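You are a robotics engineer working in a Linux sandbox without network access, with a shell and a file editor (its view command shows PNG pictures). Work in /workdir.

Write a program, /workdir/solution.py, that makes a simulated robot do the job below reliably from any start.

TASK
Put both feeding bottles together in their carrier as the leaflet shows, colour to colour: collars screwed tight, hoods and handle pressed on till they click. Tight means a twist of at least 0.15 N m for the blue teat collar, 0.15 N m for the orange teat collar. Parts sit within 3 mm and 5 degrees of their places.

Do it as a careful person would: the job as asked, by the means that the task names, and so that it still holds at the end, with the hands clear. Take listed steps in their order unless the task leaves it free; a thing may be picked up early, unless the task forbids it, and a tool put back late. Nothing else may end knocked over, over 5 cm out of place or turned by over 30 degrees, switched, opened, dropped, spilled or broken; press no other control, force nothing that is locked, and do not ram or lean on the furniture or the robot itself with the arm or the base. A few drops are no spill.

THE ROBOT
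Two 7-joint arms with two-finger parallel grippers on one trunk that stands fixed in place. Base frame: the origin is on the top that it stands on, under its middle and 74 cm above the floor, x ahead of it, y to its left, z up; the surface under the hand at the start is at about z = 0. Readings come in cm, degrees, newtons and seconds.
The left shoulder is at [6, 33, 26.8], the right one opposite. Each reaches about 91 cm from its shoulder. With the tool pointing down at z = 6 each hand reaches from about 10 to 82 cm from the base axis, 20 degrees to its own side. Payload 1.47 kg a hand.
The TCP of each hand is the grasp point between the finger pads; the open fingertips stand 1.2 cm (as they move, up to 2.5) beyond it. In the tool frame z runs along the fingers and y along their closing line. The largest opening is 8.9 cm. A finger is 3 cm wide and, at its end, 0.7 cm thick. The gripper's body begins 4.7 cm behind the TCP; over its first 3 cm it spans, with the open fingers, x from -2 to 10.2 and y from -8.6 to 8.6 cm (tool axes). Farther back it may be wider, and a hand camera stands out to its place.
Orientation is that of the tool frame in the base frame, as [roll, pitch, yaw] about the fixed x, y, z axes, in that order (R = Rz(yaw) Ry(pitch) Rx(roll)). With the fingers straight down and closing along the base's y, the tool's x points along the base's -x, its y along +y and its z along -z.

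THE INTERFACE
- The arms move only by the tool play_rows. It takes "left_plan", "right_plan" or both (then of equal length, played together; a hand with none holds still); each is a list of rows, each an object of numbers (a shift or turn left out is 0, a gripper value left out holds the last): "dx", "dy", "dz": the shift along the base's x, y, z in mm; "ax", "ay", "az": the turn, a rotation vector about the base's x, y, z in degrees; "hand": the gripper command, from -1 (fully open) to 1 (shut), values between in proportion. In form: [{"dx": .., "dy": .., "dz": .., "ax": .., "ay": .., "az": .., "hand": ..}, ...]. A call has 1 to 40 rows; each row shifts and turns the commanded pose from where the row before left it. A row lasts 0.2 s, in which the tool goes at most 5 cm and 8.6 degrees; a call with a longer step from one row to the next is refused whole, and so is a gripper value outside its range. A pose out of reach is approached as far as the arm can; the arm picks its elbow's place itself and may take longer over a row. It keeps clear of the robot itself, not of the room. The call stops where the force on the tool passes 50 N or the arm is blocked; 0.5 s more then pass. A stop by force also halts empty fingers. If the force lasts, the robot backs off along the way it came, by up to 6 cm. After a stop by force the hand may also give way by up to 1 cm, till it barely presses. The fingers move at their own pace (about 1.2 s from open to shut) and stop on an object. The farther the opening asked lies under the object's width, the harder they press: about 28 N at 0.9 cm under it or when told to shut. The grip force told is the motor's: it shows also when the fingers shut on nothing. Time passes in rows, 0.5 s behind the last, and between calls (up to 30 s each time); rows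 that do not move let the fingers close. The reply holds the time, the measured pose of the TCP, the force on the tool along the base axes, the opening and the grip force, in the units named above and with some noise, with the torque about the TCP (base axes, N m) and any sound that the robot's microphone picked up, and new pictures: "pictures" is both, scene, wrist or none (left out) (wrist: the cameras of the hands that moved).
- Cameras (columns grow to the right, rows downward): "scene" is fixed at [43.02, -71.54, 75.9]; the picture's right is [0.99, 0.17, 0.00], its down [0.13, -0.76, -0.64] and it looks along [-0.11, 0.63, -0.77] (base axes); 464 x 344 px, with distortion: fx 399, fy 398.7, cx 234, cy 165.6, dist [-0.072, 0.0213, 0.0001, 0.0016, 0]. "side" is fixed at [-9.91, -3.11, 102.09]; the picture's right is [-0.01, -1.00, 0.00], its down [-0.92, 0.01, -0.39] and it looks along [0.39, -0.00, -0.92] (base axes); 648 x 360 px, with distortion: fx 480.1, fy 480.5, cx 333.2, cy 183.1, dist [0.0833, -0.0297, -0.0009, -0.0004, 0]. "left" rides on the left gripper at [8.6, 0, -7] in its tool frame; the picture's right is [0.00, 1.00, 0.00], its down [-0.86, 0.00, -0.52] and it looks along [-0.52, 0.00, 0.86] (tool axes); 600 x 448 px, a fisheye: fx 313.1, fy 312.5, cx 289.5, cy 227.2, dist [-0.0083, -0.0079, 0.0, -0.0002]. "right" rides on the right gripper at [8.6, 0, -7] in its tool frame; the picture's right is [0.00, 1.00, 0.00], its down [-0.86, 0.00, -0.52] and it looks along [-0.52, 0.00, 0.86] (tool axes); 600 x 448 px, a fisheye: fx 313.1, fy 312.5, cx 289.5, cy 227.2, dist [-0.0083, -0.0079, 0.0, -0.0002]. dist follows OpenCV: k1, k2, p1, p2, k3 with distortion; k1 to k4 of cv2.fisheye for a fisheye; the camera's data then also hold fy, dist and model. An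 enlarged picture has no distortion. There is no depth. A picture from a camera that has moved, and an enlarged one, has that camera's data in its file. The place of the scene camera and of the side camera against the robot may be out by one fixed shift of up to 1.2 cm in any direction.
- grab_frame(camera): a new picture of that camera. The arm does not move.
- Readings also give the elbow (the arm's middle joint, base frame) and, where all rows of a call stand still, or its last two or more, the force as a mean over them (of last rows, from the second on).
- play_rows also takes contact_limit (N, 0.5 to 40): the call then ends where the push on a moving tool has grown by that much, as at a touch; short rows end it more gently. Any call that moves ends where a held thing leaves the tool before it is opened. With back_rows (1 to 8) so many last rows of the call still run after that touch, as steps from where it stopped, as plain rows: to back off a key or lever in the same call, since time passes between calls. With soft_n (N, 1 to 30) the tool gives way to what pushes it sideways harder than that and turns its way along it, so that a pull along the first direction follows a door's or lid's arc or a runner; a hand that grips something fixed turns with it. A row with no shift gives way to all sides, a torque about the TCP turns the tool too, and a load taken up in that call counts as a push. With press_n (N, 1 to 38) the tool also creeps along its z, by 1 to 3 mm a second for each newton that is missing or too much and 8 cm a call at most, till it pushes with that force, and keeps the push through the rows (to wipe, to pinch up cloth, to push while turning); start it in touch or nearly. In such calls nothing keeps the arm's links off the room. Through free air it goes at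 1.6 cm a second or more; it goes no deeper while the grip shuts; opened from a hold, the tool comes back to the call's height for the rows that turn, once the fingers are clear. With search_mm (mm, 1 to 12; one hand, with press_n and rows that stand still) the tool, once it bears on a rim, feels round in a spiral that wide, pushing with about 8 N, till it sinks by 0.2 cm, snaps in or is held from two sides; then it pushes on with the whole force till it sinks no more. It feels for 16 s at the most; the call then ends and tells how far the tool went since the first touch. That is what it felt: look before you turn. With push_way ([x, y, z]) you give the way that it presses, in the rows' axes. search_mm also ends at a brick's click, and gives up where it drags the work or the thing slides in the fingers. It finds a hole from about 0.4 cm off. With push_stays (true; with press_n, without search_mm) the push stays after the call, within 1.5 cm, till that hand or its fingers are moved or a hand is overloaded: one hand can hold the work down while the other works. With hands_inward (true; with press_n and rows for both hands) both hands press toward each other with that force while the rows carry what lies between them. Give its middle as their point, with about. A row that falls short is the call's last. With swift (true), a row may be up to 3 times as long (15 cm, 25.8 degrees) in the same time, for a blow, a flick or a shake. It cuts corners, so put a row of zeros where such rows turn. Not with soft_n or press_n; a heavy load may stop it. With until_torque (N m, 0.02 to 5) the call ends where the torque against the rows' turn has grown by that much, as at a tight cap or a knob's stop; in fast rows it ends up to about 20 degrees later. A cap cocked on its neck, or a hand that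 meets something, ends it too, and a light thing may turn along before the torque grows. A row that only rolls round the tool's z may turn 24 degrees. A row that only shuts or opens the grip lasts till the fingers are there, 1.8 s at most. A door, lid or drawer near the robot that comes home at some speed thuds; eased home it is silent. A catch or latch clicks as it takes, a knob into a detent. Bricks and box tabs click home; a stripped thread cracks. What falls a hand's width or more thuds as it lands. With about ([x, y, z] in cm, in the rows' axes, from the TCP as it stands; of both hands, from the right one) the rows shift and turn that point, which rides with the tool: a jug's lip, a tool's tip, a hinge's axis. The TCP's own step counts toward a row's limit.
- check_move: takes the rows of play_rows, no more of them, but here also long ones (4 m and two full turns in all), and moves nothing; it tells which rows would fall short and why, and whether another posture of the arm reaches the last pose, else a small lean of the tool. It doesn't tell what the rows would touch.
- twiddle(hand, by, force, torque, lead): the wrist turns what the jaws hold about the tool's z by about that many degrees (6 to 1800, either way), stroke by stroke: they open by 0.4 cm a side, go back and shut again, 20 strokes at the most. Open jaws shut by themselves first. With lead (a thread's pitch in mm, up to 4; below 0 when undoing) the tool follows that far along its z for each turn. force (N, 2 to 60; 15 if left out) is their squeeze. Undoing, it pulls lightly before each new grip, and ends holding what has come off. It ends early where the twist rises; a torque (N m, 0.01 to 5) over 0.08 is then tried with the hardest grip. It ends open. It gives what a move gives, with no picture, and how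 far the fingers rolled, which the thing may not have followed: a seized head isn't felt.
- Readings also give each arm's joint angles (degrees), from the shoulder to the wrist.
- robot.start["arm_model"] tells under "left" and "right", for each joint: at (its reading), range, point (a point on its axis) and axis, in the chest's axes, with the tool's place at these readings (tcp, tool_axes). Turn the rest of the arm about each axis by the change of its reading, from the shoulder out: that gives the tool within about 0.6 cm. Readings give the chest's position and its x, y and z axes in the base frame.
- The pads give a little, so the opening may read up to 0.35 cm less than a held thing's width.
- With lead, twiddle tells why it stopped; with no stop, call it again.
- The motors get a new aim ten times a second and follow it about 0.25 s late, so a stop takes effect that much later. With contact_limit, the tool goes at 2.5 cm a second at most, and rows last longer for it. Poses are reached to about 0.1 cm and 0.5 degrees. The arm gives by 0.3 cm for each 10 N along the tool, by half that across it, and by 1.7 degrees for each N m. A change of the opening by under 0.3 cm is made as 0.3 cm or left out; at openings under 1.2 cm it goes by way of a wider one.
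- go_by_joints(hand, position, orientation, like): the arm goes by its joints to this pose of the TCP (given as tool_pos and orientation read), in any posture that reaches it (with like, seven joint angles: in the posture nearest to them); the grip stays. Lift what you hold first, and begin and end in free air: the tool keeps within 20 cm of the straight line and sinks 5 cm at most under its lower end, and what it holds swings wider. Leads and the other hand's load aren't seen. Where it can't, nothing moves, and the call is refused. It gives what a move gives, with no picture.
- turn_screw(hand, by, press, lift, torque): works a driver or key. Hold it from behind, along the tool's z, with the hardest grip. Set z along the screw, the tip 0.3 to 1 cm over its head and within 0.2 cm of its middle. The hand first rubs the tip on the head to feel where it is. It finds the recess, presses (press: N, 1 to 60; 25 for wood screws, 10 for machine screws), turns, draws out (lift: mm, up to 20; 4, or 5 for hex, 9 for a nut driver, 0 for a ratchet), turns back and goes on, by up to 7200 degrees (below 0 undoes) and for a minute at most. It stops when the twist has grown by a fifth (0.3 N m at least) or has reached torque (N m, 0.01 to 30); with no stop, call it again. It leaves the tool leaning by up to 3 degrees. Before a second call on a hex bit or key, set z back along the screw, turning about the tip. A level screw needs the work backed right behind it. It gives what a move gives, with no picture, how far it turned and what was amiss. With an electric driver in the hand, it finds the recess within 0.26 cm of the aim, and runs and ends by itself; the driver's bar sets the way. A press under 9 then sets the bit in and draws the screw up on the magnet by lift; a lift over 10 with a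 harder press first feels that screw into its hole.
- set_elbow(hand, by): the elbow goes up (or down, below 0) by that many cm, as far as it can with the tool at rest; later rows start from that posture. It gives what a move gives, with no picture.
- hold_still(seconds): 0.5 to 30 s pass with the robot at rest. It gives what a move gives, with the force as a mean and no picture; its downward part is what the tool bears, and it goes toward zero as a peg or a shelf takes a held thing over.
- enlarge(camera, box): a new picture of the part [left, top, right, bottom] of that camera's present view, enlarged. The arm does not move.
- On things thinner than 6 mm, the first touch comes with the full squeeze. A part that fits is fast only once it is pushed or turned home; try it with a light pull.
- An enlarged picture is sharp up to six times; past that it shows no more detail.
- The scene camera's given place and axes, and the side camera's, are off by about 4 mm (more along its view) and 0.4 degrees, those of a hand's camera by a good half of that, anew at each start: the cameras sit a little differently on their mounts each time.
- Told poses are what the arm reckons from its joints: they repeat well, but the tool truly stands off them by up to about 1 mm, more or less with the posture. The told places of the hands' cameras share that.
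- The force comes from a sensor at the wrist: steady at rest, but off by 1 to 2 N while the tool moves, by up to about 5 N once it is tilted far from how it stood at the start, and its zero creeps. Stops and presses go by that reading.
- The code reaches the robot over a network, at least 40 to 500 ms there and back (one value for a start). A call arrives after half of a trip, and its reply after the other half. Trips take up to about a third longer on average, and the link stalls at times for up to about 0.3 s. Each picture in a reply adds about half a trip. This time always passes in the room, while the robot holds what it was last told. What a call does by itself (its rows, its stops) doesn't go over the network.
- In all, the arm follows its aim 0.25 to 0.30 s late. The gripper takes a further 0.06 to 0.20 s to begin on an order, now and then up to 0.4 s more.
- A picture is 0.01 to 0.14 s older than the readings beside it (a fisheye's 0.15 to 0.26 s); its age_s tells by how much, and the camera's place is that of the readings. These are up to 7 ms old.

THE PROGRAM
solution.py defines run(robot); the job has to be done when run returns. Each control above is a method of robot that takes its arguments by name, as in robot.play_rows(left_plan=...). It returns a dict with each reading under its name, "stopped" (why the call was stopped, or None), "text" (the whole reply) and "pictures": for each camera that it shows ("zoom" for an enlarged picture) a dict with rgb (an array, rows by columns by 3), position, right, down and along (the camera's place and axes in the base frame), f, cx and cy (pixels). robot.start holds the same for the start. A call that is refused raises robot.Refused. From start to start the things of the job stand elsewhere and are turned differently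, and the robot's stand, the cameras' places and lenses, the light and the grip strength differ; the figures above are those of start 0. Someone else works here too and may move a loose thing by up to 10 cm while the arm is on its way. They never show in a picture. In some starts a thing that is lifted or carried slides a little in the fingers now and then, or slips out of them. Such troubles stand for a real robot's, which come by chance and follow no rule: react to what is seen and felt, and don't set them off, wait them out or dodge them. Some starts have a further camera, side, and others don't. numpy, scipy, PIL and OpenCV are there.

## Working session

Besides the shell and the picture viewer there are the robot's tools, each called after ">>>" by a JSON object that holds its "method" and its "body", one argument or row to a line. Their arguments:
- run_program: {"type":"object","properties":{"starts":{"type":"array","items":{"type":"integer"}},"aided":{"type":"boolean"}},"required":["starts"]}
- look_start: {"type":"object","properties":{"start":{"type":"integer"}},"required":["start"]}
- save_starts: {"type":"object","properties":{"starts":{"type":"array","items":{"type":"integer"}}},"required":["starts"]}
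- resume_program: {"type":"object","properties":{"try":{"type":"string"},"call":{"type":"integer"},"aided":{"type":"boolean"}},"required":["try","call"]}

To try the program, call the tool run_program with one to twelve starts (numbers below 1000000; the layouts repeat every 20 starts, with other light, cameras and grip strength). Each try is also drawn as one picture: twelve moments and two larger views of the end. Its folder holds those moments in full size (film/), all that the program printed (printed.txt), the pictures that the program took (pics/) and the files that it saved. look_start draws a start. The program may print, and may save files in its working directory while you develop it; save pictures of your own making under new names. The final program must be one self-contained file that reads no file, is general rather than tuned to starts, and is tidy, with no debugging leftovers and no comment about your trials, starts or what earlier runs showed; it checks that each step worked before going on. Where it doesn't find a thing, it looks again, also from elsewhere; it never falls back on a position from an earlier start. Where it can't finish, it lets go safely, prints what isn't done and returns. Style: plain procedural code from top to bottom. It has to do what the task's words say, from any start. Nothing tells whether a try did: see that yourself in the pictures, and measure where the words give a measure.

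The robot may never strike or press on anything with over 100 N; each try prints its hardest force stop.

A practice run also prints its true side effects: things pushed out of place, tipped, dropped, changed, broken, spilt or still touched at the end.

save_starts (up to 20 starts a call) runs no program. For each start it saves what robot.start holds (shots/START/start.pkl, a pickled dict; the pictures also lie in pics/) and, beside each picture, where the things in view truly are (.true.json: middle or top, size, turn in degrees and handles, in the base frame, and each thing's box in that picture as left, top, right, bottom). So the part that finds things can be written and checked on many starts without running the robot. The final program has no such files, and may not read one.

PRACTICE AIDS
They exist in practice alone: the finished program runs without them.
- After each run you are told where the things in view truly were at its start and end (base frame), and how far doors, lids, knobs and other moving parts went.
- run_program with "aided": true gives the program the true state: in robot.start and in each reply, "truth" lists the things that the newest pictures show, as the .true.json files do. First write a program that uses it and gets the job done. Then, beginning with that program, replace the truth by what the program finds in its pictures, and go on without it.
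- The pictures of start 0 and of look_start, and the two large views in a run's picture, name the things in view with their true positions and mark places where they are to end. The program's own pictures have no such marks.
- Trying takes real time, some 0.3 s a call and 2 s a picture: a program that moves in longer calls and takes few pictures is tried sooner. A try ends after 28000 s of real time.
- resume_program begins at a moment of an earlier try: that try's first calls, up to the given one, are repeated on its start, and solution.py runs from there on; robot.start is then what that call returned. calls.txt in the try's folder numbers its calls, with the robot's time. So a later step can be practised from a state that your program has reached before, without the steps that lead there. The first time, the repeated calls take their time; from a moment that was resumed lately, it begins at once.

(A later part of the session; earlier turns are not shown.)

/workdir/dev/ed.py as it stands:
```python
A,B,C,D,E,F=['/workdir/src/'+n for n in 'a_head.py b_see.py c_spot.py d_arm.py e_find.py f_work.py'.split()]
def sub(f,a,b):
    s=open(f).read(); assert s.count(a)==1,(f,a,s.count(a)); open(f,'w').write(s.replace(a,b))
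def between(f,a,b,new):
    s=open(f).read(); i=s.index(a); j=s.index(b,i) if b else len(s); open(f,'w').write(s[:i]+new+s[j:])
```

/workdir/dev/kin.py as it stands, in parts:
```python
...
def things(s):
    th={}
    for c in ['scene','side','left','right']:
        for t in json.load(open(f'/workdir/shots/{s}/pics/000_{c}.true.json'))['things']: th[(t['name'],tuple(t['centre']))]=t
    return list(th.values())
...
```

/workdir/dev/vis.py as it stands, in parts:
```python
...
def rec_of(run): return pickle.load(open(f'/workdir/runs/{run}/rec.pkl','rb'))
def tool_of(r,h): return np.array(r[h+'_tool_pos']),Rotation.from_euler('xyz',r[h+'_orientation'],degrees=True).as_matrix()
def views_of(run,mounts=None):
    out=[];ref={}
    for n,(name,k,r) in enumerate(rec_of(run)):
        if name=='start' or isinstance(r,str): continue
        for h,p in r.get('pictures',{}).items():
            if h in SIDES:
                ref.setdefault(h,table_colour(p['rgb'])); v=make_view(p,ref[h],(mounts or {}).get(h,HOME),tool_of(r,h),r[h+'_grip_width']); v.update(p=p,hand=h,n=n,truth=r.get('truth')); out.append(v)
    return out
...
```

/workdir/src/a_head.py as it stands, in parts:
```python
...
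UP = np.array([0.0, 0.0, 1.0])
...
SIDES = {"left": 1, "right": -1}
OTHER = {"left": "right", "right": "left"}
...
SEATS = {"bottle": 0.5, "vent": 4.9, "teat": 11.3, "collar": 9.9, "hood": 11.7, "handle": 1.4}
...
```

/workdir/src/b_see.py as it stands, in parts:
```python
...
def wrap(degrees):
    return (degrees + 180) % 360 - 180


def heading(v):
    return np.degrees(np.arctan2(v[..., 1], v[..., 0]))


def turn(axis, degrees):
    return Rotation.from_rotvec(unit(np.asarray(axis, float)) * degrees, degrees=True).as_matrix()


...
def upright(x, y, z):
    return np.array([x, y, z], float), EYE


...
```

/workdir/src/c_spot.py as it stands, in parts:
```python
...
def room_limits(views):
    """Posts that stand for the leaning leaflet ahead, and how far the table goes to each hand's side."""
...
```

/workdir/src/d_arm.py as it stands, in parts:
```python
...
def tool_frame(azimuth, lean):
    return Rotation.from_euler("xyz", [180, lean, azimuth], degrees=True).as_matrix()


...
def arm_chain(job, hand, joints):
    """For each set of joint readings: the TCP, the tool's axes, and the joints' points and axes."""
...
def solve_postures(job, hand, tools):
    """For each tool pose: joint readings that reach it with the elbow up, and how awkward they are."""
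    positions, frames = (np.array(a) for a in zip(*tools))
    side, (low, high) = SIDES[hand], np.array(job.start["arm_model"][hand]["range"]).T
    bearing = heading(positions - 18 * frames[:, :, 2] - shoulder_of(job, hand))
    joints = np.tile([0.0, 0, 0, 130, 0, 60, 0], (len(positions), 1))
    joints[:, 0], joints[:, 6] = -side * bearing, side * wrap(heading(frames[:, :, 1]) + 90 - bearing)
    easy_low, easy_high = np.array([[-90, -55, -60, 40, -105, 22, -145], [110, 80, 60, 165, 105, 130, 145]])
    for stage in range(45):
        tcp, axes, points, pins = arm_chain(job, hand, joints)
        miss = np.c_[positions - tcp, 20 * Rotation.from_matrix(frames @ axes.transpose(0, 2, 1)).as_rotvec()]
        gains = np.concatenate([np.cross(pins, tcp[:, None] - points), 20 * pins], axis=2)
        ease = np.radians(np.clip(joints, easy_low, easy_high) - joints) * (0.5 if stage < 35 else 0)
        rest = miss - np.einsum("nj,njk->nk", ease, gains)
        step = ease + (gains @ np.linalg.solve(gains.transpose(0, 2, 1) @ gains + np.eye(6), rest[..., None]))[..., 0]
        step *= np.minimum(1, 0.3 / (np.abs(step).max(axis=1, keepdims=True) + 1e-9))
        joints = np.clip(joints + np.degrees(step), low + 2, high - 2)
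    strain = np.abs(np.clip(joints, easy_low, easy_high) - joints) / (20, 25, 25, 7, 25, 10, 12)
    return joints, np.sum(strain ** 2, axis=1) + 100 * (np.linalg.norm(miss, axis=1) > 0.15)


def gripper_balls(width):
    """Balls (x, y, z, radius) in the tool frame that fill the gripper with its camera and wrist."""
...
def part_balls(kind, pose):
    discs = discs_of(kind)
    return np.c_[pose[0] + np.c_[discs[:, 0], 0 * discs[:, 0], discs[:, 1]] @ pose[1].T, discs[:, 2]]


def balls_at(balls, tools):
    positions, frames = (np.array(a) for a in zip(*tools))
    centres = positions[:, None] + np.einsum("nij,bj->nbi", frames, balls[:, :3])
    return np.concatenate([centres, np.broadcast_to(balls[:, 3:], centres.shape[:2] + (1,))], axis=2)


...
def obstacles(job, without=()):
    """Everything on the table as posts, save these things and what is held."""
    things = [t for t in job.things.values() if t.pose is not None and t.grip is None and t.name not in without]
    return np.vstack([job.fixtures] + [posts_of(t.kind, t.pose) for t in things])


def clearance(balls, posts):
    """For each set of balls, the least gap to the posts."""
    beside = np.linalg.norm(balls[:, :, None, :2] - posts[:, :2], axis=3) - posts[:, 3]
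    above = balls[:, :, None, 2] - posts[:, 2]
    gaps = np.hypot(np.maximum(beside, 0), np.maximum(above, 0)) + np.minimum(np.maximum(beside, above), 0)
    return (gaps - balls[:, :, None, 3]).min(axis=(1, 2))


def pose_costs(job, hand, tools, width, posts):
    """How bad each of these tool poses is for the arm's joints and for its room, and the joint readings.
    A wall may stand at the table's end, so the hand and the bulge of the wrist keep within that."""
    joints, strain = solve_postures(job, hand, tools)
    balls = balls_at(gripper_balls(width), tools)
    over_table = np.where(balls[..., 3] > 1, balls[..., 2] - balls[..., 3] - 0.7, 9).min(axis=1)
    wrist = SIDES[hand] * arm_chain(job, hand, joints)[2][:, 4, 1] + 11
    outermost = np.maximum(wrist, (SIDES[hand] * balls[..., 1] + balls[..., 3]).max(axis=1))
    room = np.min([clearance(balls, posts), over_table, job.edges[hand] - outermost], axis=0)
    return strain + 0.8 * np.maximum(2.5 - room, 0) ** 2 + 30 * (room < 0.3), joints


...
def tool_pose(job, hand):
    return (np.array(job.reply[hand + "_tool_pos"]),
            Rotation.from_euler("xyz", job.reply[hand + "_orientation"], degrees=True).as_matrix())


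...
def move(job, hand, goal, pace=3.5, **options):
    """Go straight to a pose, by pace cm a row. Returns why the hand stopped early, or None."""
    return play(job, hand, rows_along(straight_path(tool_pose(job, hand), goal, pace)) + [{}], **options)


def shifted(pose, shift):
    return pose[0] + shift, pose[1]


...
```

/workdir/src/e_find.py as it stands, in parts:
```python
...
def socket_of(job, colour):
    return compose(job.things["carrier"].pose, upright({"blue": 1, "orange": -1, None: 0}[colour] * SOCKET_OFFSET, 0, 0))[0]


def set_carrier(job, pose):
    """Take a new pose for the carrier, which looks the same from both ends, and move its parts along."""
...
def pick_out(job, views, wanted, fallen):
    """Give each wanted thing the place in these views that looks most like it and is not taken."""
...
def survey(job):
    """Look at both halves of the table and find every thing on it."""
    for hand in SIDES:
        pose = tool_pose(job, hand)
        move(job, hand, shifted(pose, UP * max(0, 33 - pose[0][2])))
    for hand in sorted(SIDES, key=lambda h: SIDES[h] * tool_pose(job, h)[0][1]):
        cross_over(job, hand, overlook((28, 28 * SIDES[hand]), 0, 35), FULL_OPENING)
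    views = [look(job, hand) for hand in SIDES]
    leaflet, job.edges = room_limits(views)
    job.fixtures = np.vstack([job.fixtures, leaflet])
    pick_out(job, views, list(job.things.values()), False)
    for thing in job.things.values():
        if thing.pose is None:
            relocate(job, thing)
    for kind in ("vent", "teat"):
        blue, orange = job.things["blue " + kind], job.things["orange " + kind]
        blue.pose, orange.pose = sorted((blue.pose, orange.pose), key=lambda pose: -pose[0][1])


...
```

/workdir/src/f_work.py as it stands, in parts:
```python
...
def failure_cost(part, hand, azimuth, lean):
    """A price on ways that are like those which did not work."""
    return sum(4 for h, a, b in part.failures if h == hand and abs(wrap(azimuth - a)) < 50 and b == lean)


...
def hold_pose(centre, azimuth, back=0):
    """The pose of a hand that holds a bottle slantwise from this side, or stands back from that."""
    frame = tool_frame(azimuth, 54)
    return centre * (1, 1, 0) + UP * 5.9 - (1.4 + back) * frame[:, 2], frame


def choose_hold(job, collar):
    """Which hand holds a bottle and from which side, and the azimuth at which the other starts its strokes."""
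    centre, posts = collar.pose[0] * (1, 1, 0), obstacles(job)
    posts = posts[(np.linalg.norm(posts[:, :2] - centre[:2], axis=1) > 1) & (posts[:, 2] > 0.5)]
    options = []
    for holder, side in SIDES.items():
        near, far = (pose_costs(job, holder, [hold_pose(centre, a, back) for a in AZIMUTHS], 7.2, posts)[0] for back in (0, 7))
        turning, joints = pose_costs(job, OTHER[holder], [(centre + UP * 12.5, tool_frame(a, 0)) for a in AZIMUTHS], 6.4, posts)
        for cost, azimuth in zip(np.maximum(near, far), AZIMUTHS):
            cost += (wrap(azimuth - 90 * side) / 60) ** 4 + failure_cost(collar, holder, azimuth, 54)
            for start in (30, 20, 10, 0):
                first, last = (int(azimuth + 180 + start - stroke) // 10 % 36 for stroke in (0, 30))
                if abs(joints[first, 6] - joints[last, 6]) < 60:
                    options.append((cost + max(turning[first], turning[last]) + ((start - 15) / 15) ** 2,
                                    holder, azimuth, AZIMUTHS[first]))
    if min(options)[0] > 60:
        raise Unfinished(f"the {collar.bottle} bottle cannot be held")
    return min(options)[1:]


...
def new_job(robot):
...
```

```bash
cd /workdir && cat > tmp/ed30.py <<'E'
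import sys; sys.path.insert(0,'dev')
from ed import *
sub(D,"joints = np.clip(joints + np.degrees(step), low + 2, high - 2)","joints = np.clip(joints + np.degrees(step), low + 2, np.minimum(high - 2, 173.5))")
sub(D,"/ (20, 25, 25, 7, 25, 10, 12)","/ (20, 25, 25, 5, 25, 10, 12)")
between(D,"def pose_costs","    balls = balls_at(gripper_balls(width), tools)",'''def pose_costs(job, hand, tools, width, posts):
    """How bad each of these tool poses, and the way down to it, is for the arm's joints and for its room;
    and the joint readings. A wall may stand at the table's end, so the whole arm keeps within that."""
    joints, strain = solve_postures(job, hand, tools + [shifted(tool, 10 * UP) for tool in tools])
    bulges = SIDES[hand] * arm_chain(job, hand, joints)[2][:, 3:5, 1] + (10, 11)
    strain, bulge = (a.reshape(2, -1).max(axis=0) for a in (strain, bulges.max(axis=1)))
''')
sub(D,'''    wrist = SIDES[hand] * arm_chain(job, hand, joints)[2][:, 4, 1] + 11
    outermost = np.maximum(wrist,''','''    outermost = np.maximum(bulge,''')
sub(D,"30 * (room < 0.3), joints","30 * (room < 0.3), joints[:len(tools)]")
sub(F,'''    return sum(4 for h, a, b in part.failures if h == hand and abs(wrap(azimuth - a)) < 50 and b == lean)''',
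'''    return sum(max(0, 6 - abs(wrap(azimuth - a)) / 12) for h, a, b in part.failures if (h, b) == (hand, lean))''')
sub(E,'''    for hand in SIDES:
        pose = tool_pose(job, hand)
        move(job, hand, shifted(pose, UP * max(0, 33 - pose[0][2])))
''','')
E
python3 tmp/ed30.py
cat > dev/jobs.py <<'E'
from vis import *
import os,copy
RUNS={}
for r in ('018','019','021'):
    for d in glob.glob(f'/workdir/runs/{r}_start*'): RUNS[int(d.split('start')[1])%20]=os.path.basename(d)
def surveyed(layout):
    f=f'/workdir/tmp/job{layout}.pkl'
    if not os.path.exists(f):
        run=RUNS[layout]; R=rec_of(run); st={k:v for k,v in R[0][2].items() if k!='pictures'}
        job=new_job(SimpleNamespace(start=st)); V=views_of(run)[:2]
        leaflet,job.edges=room_limits(V); job.fixtures=np.vstack([job.fixtures,leaflet]); pick_out(job,V,list(job.things.values()),False)
        for kind in ("vent","teat"):
            b,o=job.things["blue "+kind],job.things["orange "+kind]
            if b.pose is not None and o.pose is not None: b.pose,o.pose=sorted((b.pose,o.pose),key=lambda p:-p[0][1])
        pickle.dump(job,open(f,'wb'))
    return pickle.load(open(f,'rb'))
def seat(job,kinds):
    for t in job.things.values():
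        if t.kind in kinds: t.pose=upright(*socket_of(job,t.bottle)[:2],SEATS[t.kind]); t.seated=True
E
cat > tmp/h1.py <<'E'
import sys; sys.path.insert(0,'/workdir/dev')
from jobs import *
from multiprocessing import Pool
def one(L):
    rng=np.random.default_rng(L); out=[]
    for trial in range(4):
        job=surveyed(L); c=job.things['carrier']
        if trial:
            for _ in range(50):
                a=rng.uniform(0,360); p=(c.pose[0]+turn(UP,a)[:,0]*rng.uniform(5,10),turn(UP,rng.uniform(-20,20))@c.pose[1])
                if clearance(part_balls('carrier',p)[None]*(1,1,0,1),obstacles(job,['carrier']))[0]>2: break
            set_carrier(job,p)
        seat(job,('bottle','vent','teat','collar'))
        s='L%d c%s y%.0f:'%(L,np.round(c.pose[0][:2]).astype(int),heading(c.pose[1][:,0])) if trial==0 else '   c%s y%.0f:'%(np.round(c.pose[0][:2]).astype(int),heading(c.pose[1][:,0]))
        for col in ('blue','orange'):
            t=job.things[col+' collar']
            try:
                h,a,st=choose_hold(job,t); ce=t.pose[0]*(1,1,0); posts=obstacles(job); posts=posts[(np.linalg.norm(posts[:,:2]-ce[:2],axis=1)>1)&(posts[:,2]>0.5)]
                T=[hold_pose(ce,a),hold_pose(ce,a,7)]; co,_=pose_costs(job,h,T,7.2,posts); J=solve_postures(job,h,T+[shifted(T[1],UP*10)])[0]
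                c2=pose_costs(job,OTHER[h],[(ce+UP*12.5,tool_frame(st-k,0)) for k in (0,30)],6.4,posts)[0]
                s+=' %s%d/%d c%.0f+%.0f J%d e%d'%(h[0],a,wrap(st-a-180),co.max(),c2.max(),J[:,3].max(),(SIDES[h]*arm_chain(job,h,J)[2][:,3,1]).max())
            except Unfinished: s+=' NONE'
        out.append(s)
    return out[0]+' E%d,%d\n'%(job.edges['left'],job.edges['right'])+' |'.join(out[1:])
for s in Pool(8).map(one,range(20)): print(s)
E
nproc; time OMP_NUM_THREADS=1 python3 tmp/h1.py
```

```text
2
Still running in the background as job /tmp/bash_jobs.1000/aca714a385b2 (pid 5414).
```

```bash
cd /workdir; cat /tmp/bash_jobs.1000/aca714a385b2/stdout /tmp/bash_jobs.1000/aca714a385b2/stderr; top -bn1 | head -20; ls tmp/job*.pkl
```

```text
2
top - 16:09:16 up  5:22,  0 users,  load average: 11.01, 10.51, 7.33
Tasks: 91 total, 8 running, 83 sleep, 0 d-sleep, 0 stopped, 0 zombie
%Cpu(s): 93.0 us,  4.7 sy,  0.0 ni,  0.0 id,  0.0 wa,  0.0 hi,  0.0 si,  2.3 st 
MiB Mem :   3984.7 total,    617.0 free,   3427.6 used,    128.2 buff/cache     
MiB Swap:      0.0 total,      0.0 free,      0.0 used.    557.1 avail Mem 

  PID USER      PR  NI    VIRT    RES    SHR S  %CPU  %MEM     TIME+ COMMAND
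 5450 agent     20   0 1099976 672764  11360 R  38.0  16.5   0:43.68 python3.13
 5466 agent     20   0  907544 486180  11344 R  38.0  11.9   0:36.89 python3.13
 5531 agent     20   0  717212 282216  11344 R  28.5   6.9   0:05.57 python3.13
 5447 agent     20   0 1144024 709644  11104 R  23.8  17.4   0:50.16 python3.13
 5454 agent     20   0  980408 578624  10908 R  23.8  14.2   0:38.64 python3.13
 5499 agent     20   0  850360 413088   9628 R  23.8  10.1   0:19.94 python3.13
 5526 agent     20   0  783800 354276  11052 R  23.8   8.7   0:07.19 python3.13
    1 root      10 -10   65568  13540  10052 S   0.0   0.3   1:38.85 process_a+
    2 root      20   0       0      0      0 S   0.0   0.0   0:00.01 kthreadd
    3 root      20   0       0      0      0 S   0.0   0.0   0:00.00 pool_work+
    4 root       0 -20       0      0      0 I   0.0   0.0   0:00.00 kworker/R+
    5 root       0 -20       0      0      0 I   0.0   0.0   0:00.00 kworker/R+
    6 root       0 -20       0      0      0 I   0.0   0.0   0:00.00 kworker/R+ls: cannot access 'tmp/job*.pkl': No such file or directory
```

```bash
cd /workdir; kill -- -$(cat /tmp/bash_jobs.1000/aca714a385b2/pid); sleep 1
python3 - <<'E'
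import sys; sys.path.insert(0,'dev')
from ed import *
sub('dev/vis.py',"def views_of(run,mounts=None):","def views_of(run,mounts=None,count=999):")
sub('dev/vis.py',"        if name=='start' or isinstance(r,str): continue\n","        if name=='start' or isinstance(r,str) or len(out)>=count: continue\n")
sub('dev/jobs.py',"views_of(run)[:2]","views_of(run,count=2)")
sub('tmp/h1.py',"Pool(8)","Pool(2)")
E
time OMP_NUM_THREADS=1 timeout 500 python3 tmp/h1.py
```

```text
L0 c[27  0] y173: l70/30 c2+2 J165 e41 l90/20 c1+0 J159 e40 E62,70
   c[23 -5] y155: l70/30 c1+0 J168 e45 l70/10 c1+0 J147 e34 |   c[36  1] y10: l90/20 c1+0 J144 e33 l90/20 c1+0 J164 e42 |   c[20 -6] y175: l70/0 c3+2 J170 e48 l80/20 c1+0 J159 e41
L1 c[32  3] y55: l100/20 c1+0 J165 e39 l150/10 c2+0 J170 e45 E72,60
   c[22  2] y41: r320/20 c1+1 J128 e28 r320/20 c1+1 J150 e34 |   c[38  1] y52: l100/20 c1+0 J152 e35 r270/10 c1+0 J157 e37 |   c[36 -4] y57: l90/20 c1+0 J149 e35 l150/10 c2+0 J154 e36
L2 c[39 -3] y158: l90/20 c1+0 J157 e38 r260/10 c1+0 J148 e34 E67,66
   c[38  4] y170: r270/10 c1+0 J155 e39 r270/10 c1+0 J137 e32 |   c[41  2] y149: l100/20 c1+0 J163 e40 r270/10 c1+0 J136 e32 |   c[35 -9] y144: l90/20 c2+0 J159 e41 r260/10 c1+0 J158 e34
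L3 c[32 13] y175: r280/10 c2+0 J147 e35 r280/10 c1+0 J131 e29 E77,55
   c[38 17] y7: r270/20 c1+0 J124 e27 r280/10 c1+0 J137 e30 |   c[28 11] y173: r280/10 c4+0 J157 e41 r280/10 c1+0 J142 e33 |   c[27 14] y5: r280/10 c1+0 J138 e31 r280/10 c2+1 J154 e39
L4 c[24  6] y125: l30/10 c1+0 J146 e32 r270/10 c2+1 J168 e44 E67,66
   c[32  3] y144: r220/20 c3+0 J165 e43 r270/10 c1+0 J153 e36 |   c[31 10] y120: r220/10 c2+0 J148 e34 r270/10 c1+0 J153 e37 |   c[26  0] y140: l40/0 c1+0 J145 e32 r270/10 c1+1 J165 e40
L5 c[39 -8] y151: l90/20 c1+0 J153 e37 r250/10 c1+0 J157 e36 E62,71
   c[37 -3] y147: l90/20 c1+0 J159 e39 r270/10 c1+0 J144 e33 |   c[34 -5] y133: l90/20 c1+0 J163 e42 r260/10 c1+0 J160 e36 |   c[30 -4] y167: l70/20 c1+1 J157 e38 r260/10 c1+0 J166 e40
L6 c[32  2] y158: r210/10 c2+0 J165 e44 r270/10 c1+0 J151 e36 E73,60
   c[25  0] y152: l50/0 c2+2 J153 e35 r270/10 c1+1 J165 e41 |   c[25  9] y163: l60/0 c2+3 J167 e35 r280/10 c1+0 J150 e36 |   c[29 -4] y165: l80/20 c1+1 J166 e44 r260/10 c1+0 J167 e40
L7 c[28  2] y85: l20/10 c1+0 J125 e28 r340/20 c1+0 J124 e28 E72,61
   c[29  8] y100: l30/10 c1+1 J135 e31 r270/10 c1+0 J163 e43 |   c[37  2] y97: l100/20 c1+0 J164 e38 r260/10 c1+0 J160 e39 |   c[21  3] y76: l30/10 c1+0 J142 e31 r330/20 c1+0 J141 e31
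L8 c[28 10] y95: l30/10 c1+0 J136 e32 r270/10 c2+0 J163 e44 E72,60
   c[23 19] y88: l40/10 c1+0 J149 e34 r290/10 c1+0 J147 e35 |   c[30  1] y91: l90/30 c1+0 J167 e38 r270/0 c1+0 J167 e39 |   c[22 12] y79: l30/10 c1+0 J147 e33 r310/20 c1+0 J143 e33
L9 c[29  7] y139: l40/0 c1+0 J145 e32 r270/10 c1+0 J156 e38 E67,66
   c[33  2] y143: l90/30 c2+0 J169 e39 r270/10 c1+0 J150 e35 |   c[31 -2] y156: l80/30 c1+1 J166 e41 r260/10 c1+0 J164 e40 |   c[35 -1] y120: l100/20 c1+0 J170 e42 r260/10 c1+0 J160 e38
L10 c[31 -3] y143: l80/30 c1+1 J164 e41 r260/10 c1+0 J166 e40 E62,71
   c[36 -4] y156: l90/20 c1+0 J161 e41 r260/10 c1+0 J153 e35 |   c[35  3] y128: l90/30 c1+0 J165 e37 r270/10 c1+0 J149 e35 |   c[39 -5] y136: l90/20 c1+0 J154 e37 r250/20 c1+0 J158 e37
L11 c[34  3] y95: l100/20 c1+0 J169 e38 r260/10 c1+0 J166 e42 E68,65
   c[39  8] y99: l100/20 c1+0 J160 e34 r270/10 c1+0 J144 e33 |   c[40  4] y113: l100/20 c1+0 J161 e37 r270/10 c1+0 J144 e33 |   c[39  5] y113: l100/20 c1+0 J163 e36 r270/10 c1+0 J144 e33
L12 c[35 20] y178: r280/10 c2+0 J134 e29 r270/10 c1+0 J125 e26 E77,55
   c[33 15] y14: l100/20 c1+0 J159 e33 r290/10 c1+0 J140 e32 |   c[38 16] y-1: r270/10 c1+0 J125 e27 r280/10 c1+0 J136 e30 |   c[40 24] y174: l100/20 c1+0 J160 e34 r270/10 c1+0 J112 e24
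L13 c[23  3] y15: r280/10 c1+1 J155 e38 r290/0 c1+0 J169 e44 E67,65
   c[30 -4] y27: l90/20 c1+0 J155 e38 l140/20 c2+0 J166 e44 |   c[23  8] y33: r300/10 c1+0 J135 e30 r310/20 c1+0 J148 e35 |   c[20  0] y31: r290/10 c1+1 J157 e38 r310/30 c1+0 J162 e39
L14 c[36 -3] y22: l90/20 c1+0 J144 e33 r270/0 c1+0 J166 e40 E68,65
   c[39 -9] y30: l90/20 c1+0 J135 e31 r260/10 c1+0 J168 e36 |   c[41 -9] y23: l90/10 c1+0 J131 e30 r260/10 c1+0 J165 e36 |   c[ 36 -11] y20: l90/10 c1+0 J136 e31 r270/0 c1+0 J165 e34
L15 c[23 -7] y158: l60/0 c1+0 J157 e39 l80/20 c1+0 J151 e37 E57,76
   c[ 20 -16] y152: l50/10 c1+3 J143 e33 l70/20 c1+1 J137 e30 |   c[30 -5] y144: l80/30 c1+1 J163 e41 r260/10 c1+0 J166 e38 |   c[ 22 -14] y157: l60/0 c1+1 J150 e37 l70/20 c1+0 J138 e31
L16 c[30 -4] y9: l90/20 c1+0 J152 e36 l90/20 c2+0 J169 e48 E62,70
   c[24 -7] y172: l80/20 c2+0 J171 e49 l80/20 c1+0 J152 e37 |   c[25  3] y170: r280/10 c36+0 J171 e48 r270/10 c1+0 J162 e41 |   c[ 37 -10] y170: l80/20 c1+0 J146 e34 l90/10 c1+0 J133 e30
L17 c[27 -4] y157: l80/20 c1+1 J170 e46 r260/10 c2+0 J172 e40 E62,71
   c[30 -9] y159: l70/20 c1+0 J152 e37 r260/10 c1+0 J166 e36 |   c[23  0] y152: l50/0 c2+1 J157 e37 r270/0 c1+0 J170 e43 |   c[33 -4] y161: l90/20 c2+0 J167 e45 r260/10 c1+0 J159 e38
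L18 c[28  0] y147: l50/0 c1+3 J149 e34 r270/10 c1+0 J161 e39 E72,60
   c[21  5] y138: l40/10 c1+1 J159 e35 r270/10 c2+1 J172 e47 |   c[37  5] y149: l90/30 c1+0 J164 e37 r270/10 c1+0 J142 e33 |   c[23 -6] y146: l50/10 c1+1 J150 e35 l60/20 c1+0 J137 e31
L19 c[36 -3] y19: l90/20 c1+0 J144 e33 r270/0 c1+0 J166 e40 E72,60
   c[27  2] y10: r270/10 c1+0 J157 e39 r290/0 c1+1 J163 e41 |   c[ 37 -10] y11: l90/20 c1+0 J134 e30 l90/20 c2+0 J149 e36 |   c[29  2] y27: l100/20 c1+0 J167 e42 r280/0 c2+1 J169 e42
real	0m55.721s
user	1m36.780s
sys	0m1.934s
```

```bash
cd /workdir; cat > tmp/h2.py <<'E'
import sys; sys.path.insert(0,'/workdir/dev')
from jobs import *
job=surveyed(16); set_carrier(job,(np.array([25.,3,0]),turn(UP,170))); seat(job,('bottle','vent','teat','collar'))
t=job.things['blue collar']; ce=t.pose[0]*(1,1,0); print(ce,[(x.name,x.pose[0]) for x in job.things.values() if not x.seated]); posts=obstacles(job); posts=posts[(np.linalg.norm(posts[:,:2]-ce[:2],axis=1)>1)&(posts[:,2]>0.5)]
for h,AZ in (('left',range(30,130,10)),('right',range(250,340,10))):
    for a in AZ:
        T=[hold_pose(ce,a),hold_pose(ce,a,7)]; B=balls_at(gripper_balls(7.2),T)
        J,s=solve_postures(job,h,T+[shifted(T[1],UP*10)])
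        worst=posts[np.argmin([clearance(B,p[None]).min() for p in posts])]
        print(h,a,pose_costs(job,h,T,7.2,posts)[0],clearance(B,posts),worst,J[:,3],s,pose_costs(job,OTHER[h],[(ce+UP*12.5,tool_frame(a+180+k,0)) for k in (30,0,-30)],6.4,posts)[0])
E
python3 tmp/h2.py
```

```text
[19.49  3.97  0.  ] [('carrier', array([25.,  3.,  0.])), ('handle', array([ 42.04, -47.38,   0.6 ])), ('blue hood', array([22.42, 30.37,  0.4 ])), ('orange hood', array([ 29.18, -29.39,   0.4 ]))]
left 30 [41.27 41.62] [-1.25 -1.31] [30.51  2.03 12.3   2.38] [144.3  138.39 134.9 ] [0. 0. 0.] [3.54 0.   0.  ]
left 40 [46.44 34.02] [-2.03  0.26] [30.51  2.03 11.1   2.62] [150.41 146.32 143.08] [0. 0. 0.] [105.45   0.15   0.  ]
left 50 [42.17  0.16] [-1.4   2.05] [30.51  2.03 11.1   2.62] [156.47 154.44 151.47] [0. 0. 0.] [3.55 1.29 0.  ]
left 60 [34.99  0.  ] [0.  3.5] [30.51  2.03 11.1   2.62] [162.34 162.8  160.08] [0. 0. 0.] [1.28 3.54 0.  ]
left 70 [2.96 1.68] [1.42 4.57] [30.51  2.03 11.1   2.62] [167.71 171.47 168.87] [0.29 1.68 0.6 ] [  0.14 105.45   0.15]
left 80 [104.18 102.94] [2.78 3.87] [30.51  2.03 11.1   2.62] [171.88 173.5  173.5 ] [  1.89 102.89 102.94] [0.   3.55 1.29]
left 90 [109.75 252.33] [3.98 2.93] [ 6.  33.  32.   5.5] [173.5 173.5 173.5] [103.52 252.33 106.26] [0.   1.28 3.54]
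left 100 [174.76 174.43] [ 1.93 -1.58] [ 6.  33.  32.   5.5] [173.5 173.5 173.5] [171.97 131.11 108.46] [  0.     0.14 105.45]
left 110 [255.5  207.43] [ 0.18 -5.11] [ 6.  33.  32.   5.5] [173.5 173.5 173.5] [221.21 131.08 110.32] [0.   0.   3.55]
left 120 [256.35 283.4 ] [ 0.2  -5.07] [ 6.  33.  32.   5.5] [173.5 173.5 173.5] [222.11 142.23 110.12] [0.   0.   1.28]
right 250 [146.66 222.98] [0.94 0.32] [ 2.   0.  14.   6.5] [171.52 173.5  173.5 ] [ 99.6  185.57 113.9 ] [0.23 0.   0.  ]
right 260 [135.75 108.53] [1.59 2.63] [ 2.   0.  14.   6.5] [171.93 173.5  173.5 ] [ 97.42 108.53 108.48] [0.29 0.04 0.  ]
right 270 [123.93 126.19] [1.42 4.57] [30.51  2.03 11.1   2.62] [162.01 173.5  173.5 ] [  1.86 126.19 102.89] [0.4  0.08 0.  ]
right 280 [35.36  2.12] [0.  3.5] [30.51  2.03 11.1   2.62] [160.45 169.83 172.28] [0.37 0.93 2.12] [0.23 0.23 0.  ]
right 290 [42.17  0.16] [-1.4   2.05] [30.51  2.03 11.1   2.62] [157.35 164.07 164.18] [0. 0. 0.] [0.08 0.29 0.04]
right 300 [46.44 34.02] [-2.03  0.26] [30.51  2.03 11.1   2.62] [152.9  156.46 155.4 ] [0. 0. 0.] [0.   0.4  0.08]
right 310 [41.27 41.62] [-1.25 -1.31] [30.51  2.03 12.3   2.38] [147.5  148.2  146.41] [0. 0. 0.] [0.   0.23 0.23]
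right 320 [48.27 48.87] [-2.28 -2.36] [30.51  2.03 15.4   1.8 ] [141.45 139.63 137.29] [0. 0. 0.] [0.   0.08 0.29]
right 330 [59.07 48.94] [-3.53 -2.37] [30.51  2.03 12.3   2.38] [134.98 130.85 128.07] [0. 0. 0.] [0.  0.  0.4]
```

```bash
cd /workdir; python3 - <<'E'
import sys; sys.path.insert(0,'dev')
from vis import *
from ed import *
ce=np.zeros(3); H=balls_at(gripper_balls(5.2),[hold_pose(ce,0)])[0]
for k in range(0,181,10):
    T=balls_at(gripper_balls(6.4),[(UP*12.7,tool_frame(180+k,0))])[0]
    d=np.linalg.norm(H[:,None,:3]-T[:,:3],axis=2)-H[:,None,3]-T[:,3]; print(k,'%.1f'%d.min(),end=' | ')
sub(F,"for start in (30, 20, 10, 0):","for start in range(-20, 51, 10):")
E
sed -i 's/for trial in range(4)/for trial in range(9)/; s/default_rng(L)/default_rng(L+100)/' tmp/h1.py; OMP_NUM_THREADS=1 timeout 550 python3 tmp/h1.py | tr '|' '\n' | grep -E "NONE|c([5-9]|[0-9][0-9]+)\+|\+([5-9]|[0-9][0-9]+) |/-|/[45]0"
```

```text
0 1.7 | 10 1.4 | 20 1.3 | 30 1.0 | 40 0.7 | 50 0.6 | 60 0.2 | 70 -0.0 | 80 0.0 | 90 0.1 | 100 0.0 | 110 -0.0 | 120 0.2 | 130 0.6 | 140 0.7 | 150 1.0 | 160 1.1 | 170 0.8 | 180 0.7 |    c[23 17] y168: l60/0 c6+1 J171 e33 r290/10 c1+0 J135 e30 
   c[29  7] y151: l50/-10 c1+0 J152 e33 r270/10 c1+0 J153 e37 
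   c[28 20] y-0: r280/10 c1+0 J129 e27 l70/0 c35+2 J168 e33 
   c[22 -4] y19: l90/20 c2+0 J168 e46 r300/40 c4+1 J169 e39 
   c[ 19 -15] y172: r180/10 c39+0 J170 e45 l70/20 c1+0 J142 e32 
   c[ 18 -10] y174: l60/10 c38+1 J158 e41 l70/20 c1+0 J149 e35 
   c[26 -7] y19: l90/20 c2+0 J157 e40 r300/40 c1+1 J164 e35 
   c[27 -9] y22: l90/20 c1+0 J154 e38 r300/40 c2+2 J163 e34
L18 c[28  0] y147: l50/-10 c1+1 J149 e34 r270/10 c1+0 J161 e39 E72,60
```

```bash
cd /workdir; grep -l "left the\|slipped\|leaves" runs/0*/log.txt; grep -h -B6 -A8 "STOP.*\(left the\|slip\|no longer\)" runs/0*/log.txt | cut -c1-330 | head -40; cat dev/summ.py
```

```text
import sys,re,glob,numpy as np,pickle
from collections import defaultdict
E=defaultdict(list)
for d in sorted(glob.glob(f'/workdir/runs/{sys.argv[1]}_start*'),key=lambda d:int(d.split('start')[1])):
    L=open(d+'/log.txt').read().split('\n'); ev=[]; last=''
    for l in L:
        if l.startswith('  #'):
            last=l.split()[0]
            m=re.search(r"'heard': '([^']*)'",l)
            if m and m[1]!='snap': ev.append(f"{last}:{m[1]}"+(re.search(r"press_n': (\d+)",l)[1] if 'press_n' in l else ''))
            if 'search_mm' in l: ev.append(last+':search')
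            if 'REFUSED' in l: ev.append(last+':'+l.split('REFUSED')[1][:100])
            if 'leant' in l: ev.append(last+':LEANT')
            if 'out of reach' in l: ev.append(last+':reach')
            if 'STOP' in l and 'as much as was asked' not in l and 'torque' not in l.split('STOP')[1] and 'it sank and' not in l: ev.append(last+':'+re.sub(r'stopped in row \d+ \([a-z ]*\): ','',l.split('STOP')[1])[:70])
            continue
        m=re.match(r' = (\w+)\((.*?)\).* ERR (\w+) (\S+) (\S+) (\S+) tilt',l)
        if m:
            e=np.array(m.group(4,5,6),float); E[m[1],m[3]].append(e)
            if abs(e).max()>0.25: ev.append(f'{last}:{m[1]} {m[3]} err {e}')
        m=re.match(r' = measure_grip\((.*?)\) -> \((.*?),(.*?)\)',l)
        if m and (float(m[2])>0.3 or float(m[3])<0.55): ev.append(f'{last}:slid {m[1]} {m[2]} {m[3]}')
        if l.startswith('DROP') or '-> False' in l or '-> (False' in l or l.startswith('!!') or '>> relocate' in l: ev.append(last+':'+l.strip()[:90])
        if l.startswith('<< twist_tight'): ev.append('twist '+l.split('->')[1].strip())
        if l.startswith('real'): ev.append(l)
    n=sum(l.startswith('>> fetch') for l in L)
    print(d.split('/')[-1],'fetches',n,' | '.join(ev))
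if len(sys.argv)>2:
  for k,v in sorted(E.items()): v=np.array(v); print(k,len(v),'med',np.median(v,0).round(2),'rms xy %.2f z %.2f'%(np.sqrt(np.mean(v[:,:2]**2)),np.sqrt(np.mean(v[:,2]**2))),'p90 %.2f'%np.percentile(np.hypot(*v[:,:2].T),90))
```

```bash
cd /workdir; cat src/c_spot.py
```

```text
# ---------------------------------------------------------------- spotting things anywhere in a picture

def discs_of(kind):
    """Discs (x, z, radius) that together fill a thing's outline."""
    if kind == "carrier":
        return np.array([(x * SOCKET_OFFSET, 0.3, PLATE_RADIUS) for x in (-1, -0.35, 0.35, 1)]
                        + [(x * SOCKET_OFFSET, 3.4, 3.1) for x in (-1, 1)])
    shape = SHAPES[kind]
    filled = shape["solid"] * np.arange(shape["solid"].shape[1]) / 50
    bands = np.array_split(np.arange(len(filled)), 8)
    return np.array([(0, band.mean() / 50, filled[band].max()) for band in bands])


def middle_of(kind, pose):
    return on_axis(pose, 0 if kind == "carrier" else SHAPES[kind]["height"] / 2)


def lowest_point(kind, pose):
    tilt = np.radians(lean_of(pose))
    return pose[0][2] + np.min(SHAPES[kind]["corners"] @ (-np.sin(tilt), np.cos(tilt)))


def stances_of(kind, fallen):
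    """The ways a thing can rest, as (rotation, height of its origin over the floor, price of that guess)."""
    if kind == "carrier":
        return [(turn(UP, yaw), 0.0, 0.0) for yaw in range(0, 180, 12)]
    stances = [(EYE, HOLDERS[kind][1] - TRAY_TOP if kind in HOLDERS else 0.0, 0.0)]
    if fallen:
        for tilt, step in [(LYING[kind], 15)] + [(180, 360)] * (kind in ("collar", "hood")):
            height = -lowest_point(kind, (np.zeros(3), turn(EYE[1], tilt)))
            stances += [(turn(UP, yaw) @ turn(EYE[1], tilt), height, 0.05) for yaw in range(0, 360, step)]
    return stances


def colour_shares(view, kind, mask, origins, frame, margin=0.7):
    """For guesses of a thing's place: the share of the mask inside its outline, and that just outside."""
    discs = discs_of(kind)
    centres = origins[:, None] + np.c_[discs[:, 0], 0 * discs[:, 0], discs[:, 1]] @ frame.T
    around = np.radians(np.arange(0, 360, 30))
    ring = np.c_[np.cos(around), np.sin(around), 0 * around]
    inside = centres[:, :, None] + 0.8 * discs[:, 2, None, None] * (ring[::2] @ frame.T)
    sight = unit(centres.mean(axis=1) - view["eye"])
    across = unit(np.cross(sight, view["axes"][:, 1]))
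    outward = ring[:, :1] * across[:, None] + ring[:, 1:2] * np.cross(sight, across)[:, None]
    radial = unit(outward - (outward @ frame[:, 2])[..., None] * frame[:, 2])
    rims = centres[:, None] + discs[:, 2, None] * radial[:, :, None]
    farthest = np.sum(unit(rims - view["eye"]) * outward[:, :, None], axis=3).argmax(axis=2)
    outside = np.take_along_axis(rims, farthest[..., None, None], axis=2)[:, :, 0] + margin * outward
    weights = discs[:, 2] / discs[:, 2].sum()
    return sample(mask, project(view, inside)).mean(axis=2) @ weights, sample(mask, project(view, outside)).mean(axis=1)


def floor_under(view, kind, pose):
    """The height of what a thing rests on: a tray or the table, by the colour around it."""
    if kind == "carrier":
        return 0.0
    ground = (middle_of(kind, pose) * (1, 1, 0) + shift_grid(SHAPES[kind]["radius"] + 1, 0.4)) + UP * TRAY_TOP
    tray, wood = (sample(view["masks"][name], project(view, ground)).sum() for name in ("tray", "wood"))
    return TRAY_TOP if tray > wood or (kind in HOLDERS and lean_of(pose) < 10) else 0.0


def holder_of(kind, pose):
    """The holder that a part stands in, as a list of bodies."""
    in_holder = kind in HOLDERS and lean_of(pose) < 10 and pose[0][2] < 1.2
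    return [(HOLDERS[kind][0], upright(*pose[0][:2], TRAY_TOP))] if in_holder else []


def settle_on_edges(view, kind, pose, reach, others=()):
    """The pose of a resting thing, found within this reach of a guess, and how well its edges agree."""
    model = model_of(kind)
    pose = slide_onto_edges(view, model, pose, shift_grid(reach, 0.1), list(others) + holder_of(kind, pose))[0]
    free_turn = 8 * (kind == "carrier" or 20 < lean_of(pose) < 160)
    return fit_pose(view, model, pose, [0.5, 0.5, 0, 0, 0, free_turn], list(others) + holder_of(kind, pose),
                    pivot=middle_of(kind, pose), reaches=(6, 4, 3, 2, 2) if free_turn else (3, 2, 2))


def likeness(view, kind, colour, pose, support):
    """How much a picture looks like this thing at this pose: about 1 at best."""
    masks = view["masks"]
    inside, outside = (s[0] for s in colour_shares(view, kind, masks[colour], pose[0][None], pose[1]))
    ground = colour_shares(view, kind, np.maximum(masks["tray"], masks["wood"]), pose[0][None], pose[1], 1.2)[1][0]
    score = 0.55 * (inside - outside) + 0.45 * support - max(0.0, 0.5 - ground)
    middle = middle_of(kind, pose)
    core = sample(masks[colour], project(view, middle + shift_grid(0.3, 0.3))).mean()
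    if kind == "collar":
        return score - 0.25 * core * (abs(unit(middle - view["eye"]) @ pose[1][:, 2]) > 0.88)
    return score - 0.25 * (1 - core) * (kind == "hood")


def spot(view, kind, colour, fallen, others=()):
    """The likeliest places of a thing in a picture, as (likeness, pose), the best first."""
    mask = view["masks"][colour]
    stride = int(np.clip((1.1 if kind == "carrier" else 0.55) * view["focal"][0] / view["eye"][2], 3, 16))
    rays = rays_through(view, np.argwhere(mask[::stride, ::stride] > 0)[:, ::-1] * float(stride))
    rays = rays[rays[:, 2] < -0.35]
    discs = discs_of(kind)
    fattest = discs[discs[:, 2].argmax()] * (0, 1, 0)
    guesses = []
    for frame, height, price in stances_of(kind, fallen):
        offset = frame[:, 2] * fattest[1]
        level = height + offset[2] + TRAY_TOP * (kind != "carrier")
        origins = view["eye"] + rays * ((level - view["eye"][2]) / rays[:, 2:]) - offset
        origins = origins[(origins[:, 0] > -5) & (origins[:, 0] < 66) & (np.abs(origins[:, 1]) < 78)]
        if len(origins):
            inside, outside = colour_shares(view, kind, mask, origins, frame)
            scores = inside - outside - price
            guesses += [(scores[i], (origins[i], frame), height, price) for i in np.argsort(-scores)[:60]]
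    found, tried = [], []
    for score, pose, height, price in sorted(guesses, key=lambda guess: -guess[0]):
        middle = on_axis(pose, fattest[1])
        if score < 0.25 or len(tried) > (16 if fallen else 5):
            break
        if any(np.linalg.norm(middle - m) < 2.5 and np.trace(pose[1].T @ f) > 2.7 for m, f in tried):
            continue
        tried.append((middle, pose[1]))
        ray = middle - view["eye"]
        pose = pose[0] + ray * (height + floor_under(view, kind, pose) - pose[0][2]) / ray[2], pose[1]
        pose, support = settle_on_edges(view, kind, pose, 1.0, others)
        found.append((likeness(view, kind, colour, pose, support) - price, pose))
    return sorted(found, key=lambda item: -item[0])


def room_limits(views):
    """Posts that stand for the leaning leaflet ahead, and how far the table goes to each hand's side."""
    xs, ys = np.arange(8.0, 76), np.arange(-90.0, 91)
    ground = np.stack(np.meshgrid(xs, ys, [0.0], indexing="ij"), axis=-1)[:, :, 0]
    clear = np.max([sample(view["masks"][name], project(view, ground)) for view in views for name in ("wood", "tray")], 0)
    clear = cv2.morphologyEx((clear > 0.5).astype(np.uint8), cv2.MORPH_OPEN, np.ones((3, 3), np.uint8)) > 0
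    ahead = [(max(xs[row].max(), 42), y) for y, row in zip(ys[::3], clear.T[::3]) if row.any() and abs(y) < 55]
    posts = [(x + 2 + depth, y, 2 + 1.4 * depth, 2) for x, y in ahead for depth in range(0, 19, 3)]
    edges = {hand: max(np.median((clear[10:44] * ys * side).max(axis=1)), 52) for hand, side in SIDES.items()}
    return np.array(posts).reshape(-1, 4), edges
```

```bash
cd /workdir; grep -n -A30 ">> aim(right orange bottle\|>> aim(left blue bottle" runs/019_start11/log.txt | cut -c1-260 | grep -B8 -A8 -m1 "w4\.[0-9]*/0" ; grep -h "STOP" runs/0[12]*/log.txt | sed 's/.*STOP//; s/in row [0-9]* ([a-z ]*)//; s/[0-9.]\+/N/g' | cut -c1-100 | sort | uniq -c | sort -rn | head -20
```

```text
118-  #69 t165 r n4  p[34.13, -3.25, 16.6] o[1.9, -100.3] F[-0.5, -0.1, 0.1] Tz-0.01 w6.84/0 J[-96, 10, 143, 137, -6, 49, 152]  
119-  #70 t166 r n1 {'pictures': 'wrist'} p[34.13, -3.25, 16.58] o[1.8, -100.3] F[-0.3, -0.2, 0.0] Tz-0.01 w6.84/0 J[-96, 10, 143, 136, -6, 49, 151]  
120- = locate_carrier() -> True ERR carrier 0.00 0.08 -0.00 tilt 0/0
121- = measure_seat(orange bottle) -> (True,<[34.13 -3.02  0.55] l0.7 h-0>,0.85) ERR bottle -0.07 0.08 0.00 tilt 0/0
122-<< fit_part(orange bottle) -> right 
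123->> fit_part(orange vent)
124->> fetch(orange vent)
125- = choose_grasp(orange vent) -> (right,225,0) 
126-  #71 t170 r n14  p[40.8, -32.04, 13.51] o[0.0, -135.0] F[-0.3, -0.1, 0.3] Tz0.00 w4.24/0 J[-124, 25, 126, 148, -26, 50, 157]  
127-  #72 t171 r n1 {'pictures': 'wrist'} p[40.81, -32.01, 13.52] o[0.0, -134.9] F[-0.3, -0.2, 0.4] Tz0.00 w4.24/0 J[-124, 25, 126, 148, -26, 50, 157]  
128- = locate_part(orange vent) -> True ERR vent -0.05 0.05 0.00 tilt 0/0
129-  #73 t172 r n2  p[40.89, -32.01, 12.35] o[0.0, -134.9] F[-0.4, 0.0, 0.6] Tz0.00 w4.24/0 J[-123, 23, 124, 149, -26, 47, 156]  
130-  #74 t175 r n8 {'contact_limit': 5} p[40.82, -32.12, 9.79] o[0.0, -134.9] F[-0.5, 0.0, 0.4] Tz0.00 w4.24/0 J[-121, 19, 120, 151, -25, 41, 155]  
131-  #75 t176 r n1 {'pictures': 'wrist'} p[40.83, -32.12, 9.8] o[0.0, -134.9] F[-0.5, 0.0, 0.4] Tz0.00 w4.24/0 J[-121, 19, 120, 151, -25, 41, 155]  
132- = locate_part(orange vent) -> True ERR vent -0.08 0.03 0.00 tilt 0/0
133-  #76 t178 r n2  p[40.82, -32.12, 9.8] o[0.0, -135.4] F[-0.3, -0.2, 0.5] Tz0.00 w1.80/22 J[-121, 19, 120, 151, -25, 41, 155]  
    194  stopped : the force on the tool changed by as much as was asked; the commanded pose now l 
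     96  stopped : the force on the tool changed by as much as was asked; the commanded pose now  
     51  stopped : the torque grew by the amount asked; the commanded pose is now the measured one 
     51  stopped : the force on the tool changed by as much as was asked; the commanded pose now li 
     19  stopped : the force on the tool changed by as much as was asked; the commanded pose now l {'hardest
     10  stopped : the force on the tool changed by as much as was asked; the commanded pose now l {'stops s
     10  stopped : it sank and bears again, or is held from two sides; the commanded pose is now t {'the rig
      8  stopped : the force on the tool changed by as much as was asked; the commanded pose now l {'head pa
      8  stopped : it sank and bears again, or is held from two sides; the commanded pose is now th {'the le
      6  stopped : the force on the tool changed by as much as was asked; the commanded pose now  {'hardest 
      6  stopped : the arm was blocked (forearm on something outside); the commanded pose is now t {'the lef
      5  stopped : the torque grew by the amount asked; the commanded pose is now the measured one {'hardest
      5  stopped : the force on the tool changed by as much as was asked; the commanded pose now li {'hardes
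      4  stopped : the torque grew by the amount asked; the commanded pose is now the measured one {'stops s
      4  stopped : the force on the tool changed by as much as was asked; the commanded pose now  {'head pan
      4  stopped : the arm was blocked (arm near the robot's body); the commanded pose is now the {'stops so
      2  stopped : the torque grew by the amount asked; the commanded pose is now the measured one {'head pa
      2  stopped : the force on the tool changed by as much as was asked; the commanded pose now li {'stops 
      2  stopped : the force on the tool changed by as much as was asked; the commanded pose now li {'heard'
      2  stopped : the force on the tool changed by as much as was asked; the commanded pose now li {'head p
```

```bash
cd /workdir; sed -n 100,118p runs/019_start11/log.txt | cut -c1-260; grep -n "aim(.*-> None\|put_in(.*-> False" runs/0[12]*/log.txt | head; grep -c "" runs/019_start11/log.txt; grep -n "slid\|slip" runs/019_start11/printed.txt runs/019_start11/calls.txt | head
```

```text
  #61 t148 r n4  p[32.23, -39.52, 10.25] o[-0.3, -179.5] F[-0.6, -0.5, -0.2] Tz0.00 w5.16/23 J[-174, 29, 157, 165, -14, 44, 175]  
<< fetch(orange bottle) -> right 
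>> put_in(right orange bottle)
>> aim(right orange bottle)
 = choose_placing(right orange bottle) -> 260.00 
  #62 t153 r n24  p[34.22, -2.85, 13.46] o[0.3, -100.2] F[-0.4, 0.0, -0.3] Tz0.00 w5.12/26 J[-100, 3, 147, 136, -1, 46, 148]  
  #63 t154 r n1 {'pictures': 'wrist'} p[34.22, -2.87, 13.45] o[0.2, -100.2] F[-0.4, 0.0, -0.3] Tz0.00 w5.12/26 J[-100, 3, 147, 136, -1, 46, 148]  
 = measure_grip(orange bottle) -> (0.62,0.85) ERR bottle -0.08 0.00 -0.06 tilt 2/1
 = locate_carrier() -> True ERR carrier -0.07 0.05 -0.00 tilt 0/0
  #64 t156 r n2  p[34.1, -3.12, 13.0] o[1.6, -100.2] F[-0.7, -0.4, 0.0] Tz-0.01 w5.12/27 J[-100, 4, 147, 139, -2, 43, 148]  
  #65 t157 r n1 {'pictures': 'wrist'} p[34.11, -3.11, 13.01] o[1.6, -100.2] F[-0.6, -0.3, -0.1] Tz-0.01 w5.12/27 J[-100, 4, 147, 139, -2, 43, 148]  
 = measure_grip(orange bottle) -> (0.04,0.85) ERR bottle -0.05 0.03 0.00 tilt 0/1
 = locate_carrier() -> True ERR carrier -0.05 0.01 -0.00 tilt 0/0
  #66 t158 r n2  p[34.24, -3.04, 12.98] o[1.6, -99.7] F[-0.6, -0.2, -0.2] Tz0.00 w5.12/27 J[-100, 4, 146, 138, -1, 43, 147]  
<< aim(right orange bottle) -> 260.00 
  #67 t162 r n12 {'contact_limit': 4} p[34.09, -3.21, 8.94] o[1.8, -100.3] F[-0.6, 0.2, 0.9] Tz-0.01 w5.12/27 J[-98, -1, 145, 141, 2, 35, 144] STOP stopped in row 12 (right hand): the force on the tool changed by as much as was asked; the commanded pose now  
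<< put_in(right orange bottle) -> True 
  #68 t163 r n2  p[34.09, -3.21, 8.94] o[1.8, -100.3] F[-0.6, -0.0, 0.5] Tz-0.01 w6.84/0 J[-98, -1, 145, 141, 2, 35, 144]  
  #69 t165 r n4  p[34.13, -3.25, 16.6] o[1.9, -100.3] F[-0.5, -0.1, 0.1] Tz-0.01 w6.84/0 J[-96, 10, 143, 137, -6, 49, 152]  
runs/014_start0/log.txt:548:<< put_in(right handle) -> False
runs/014_start1/log.txt:548:<< put_in(right handle) -> False
runs/019_start11/log.txt:53:<< put_in(left blue bottle) -> False 
579
```

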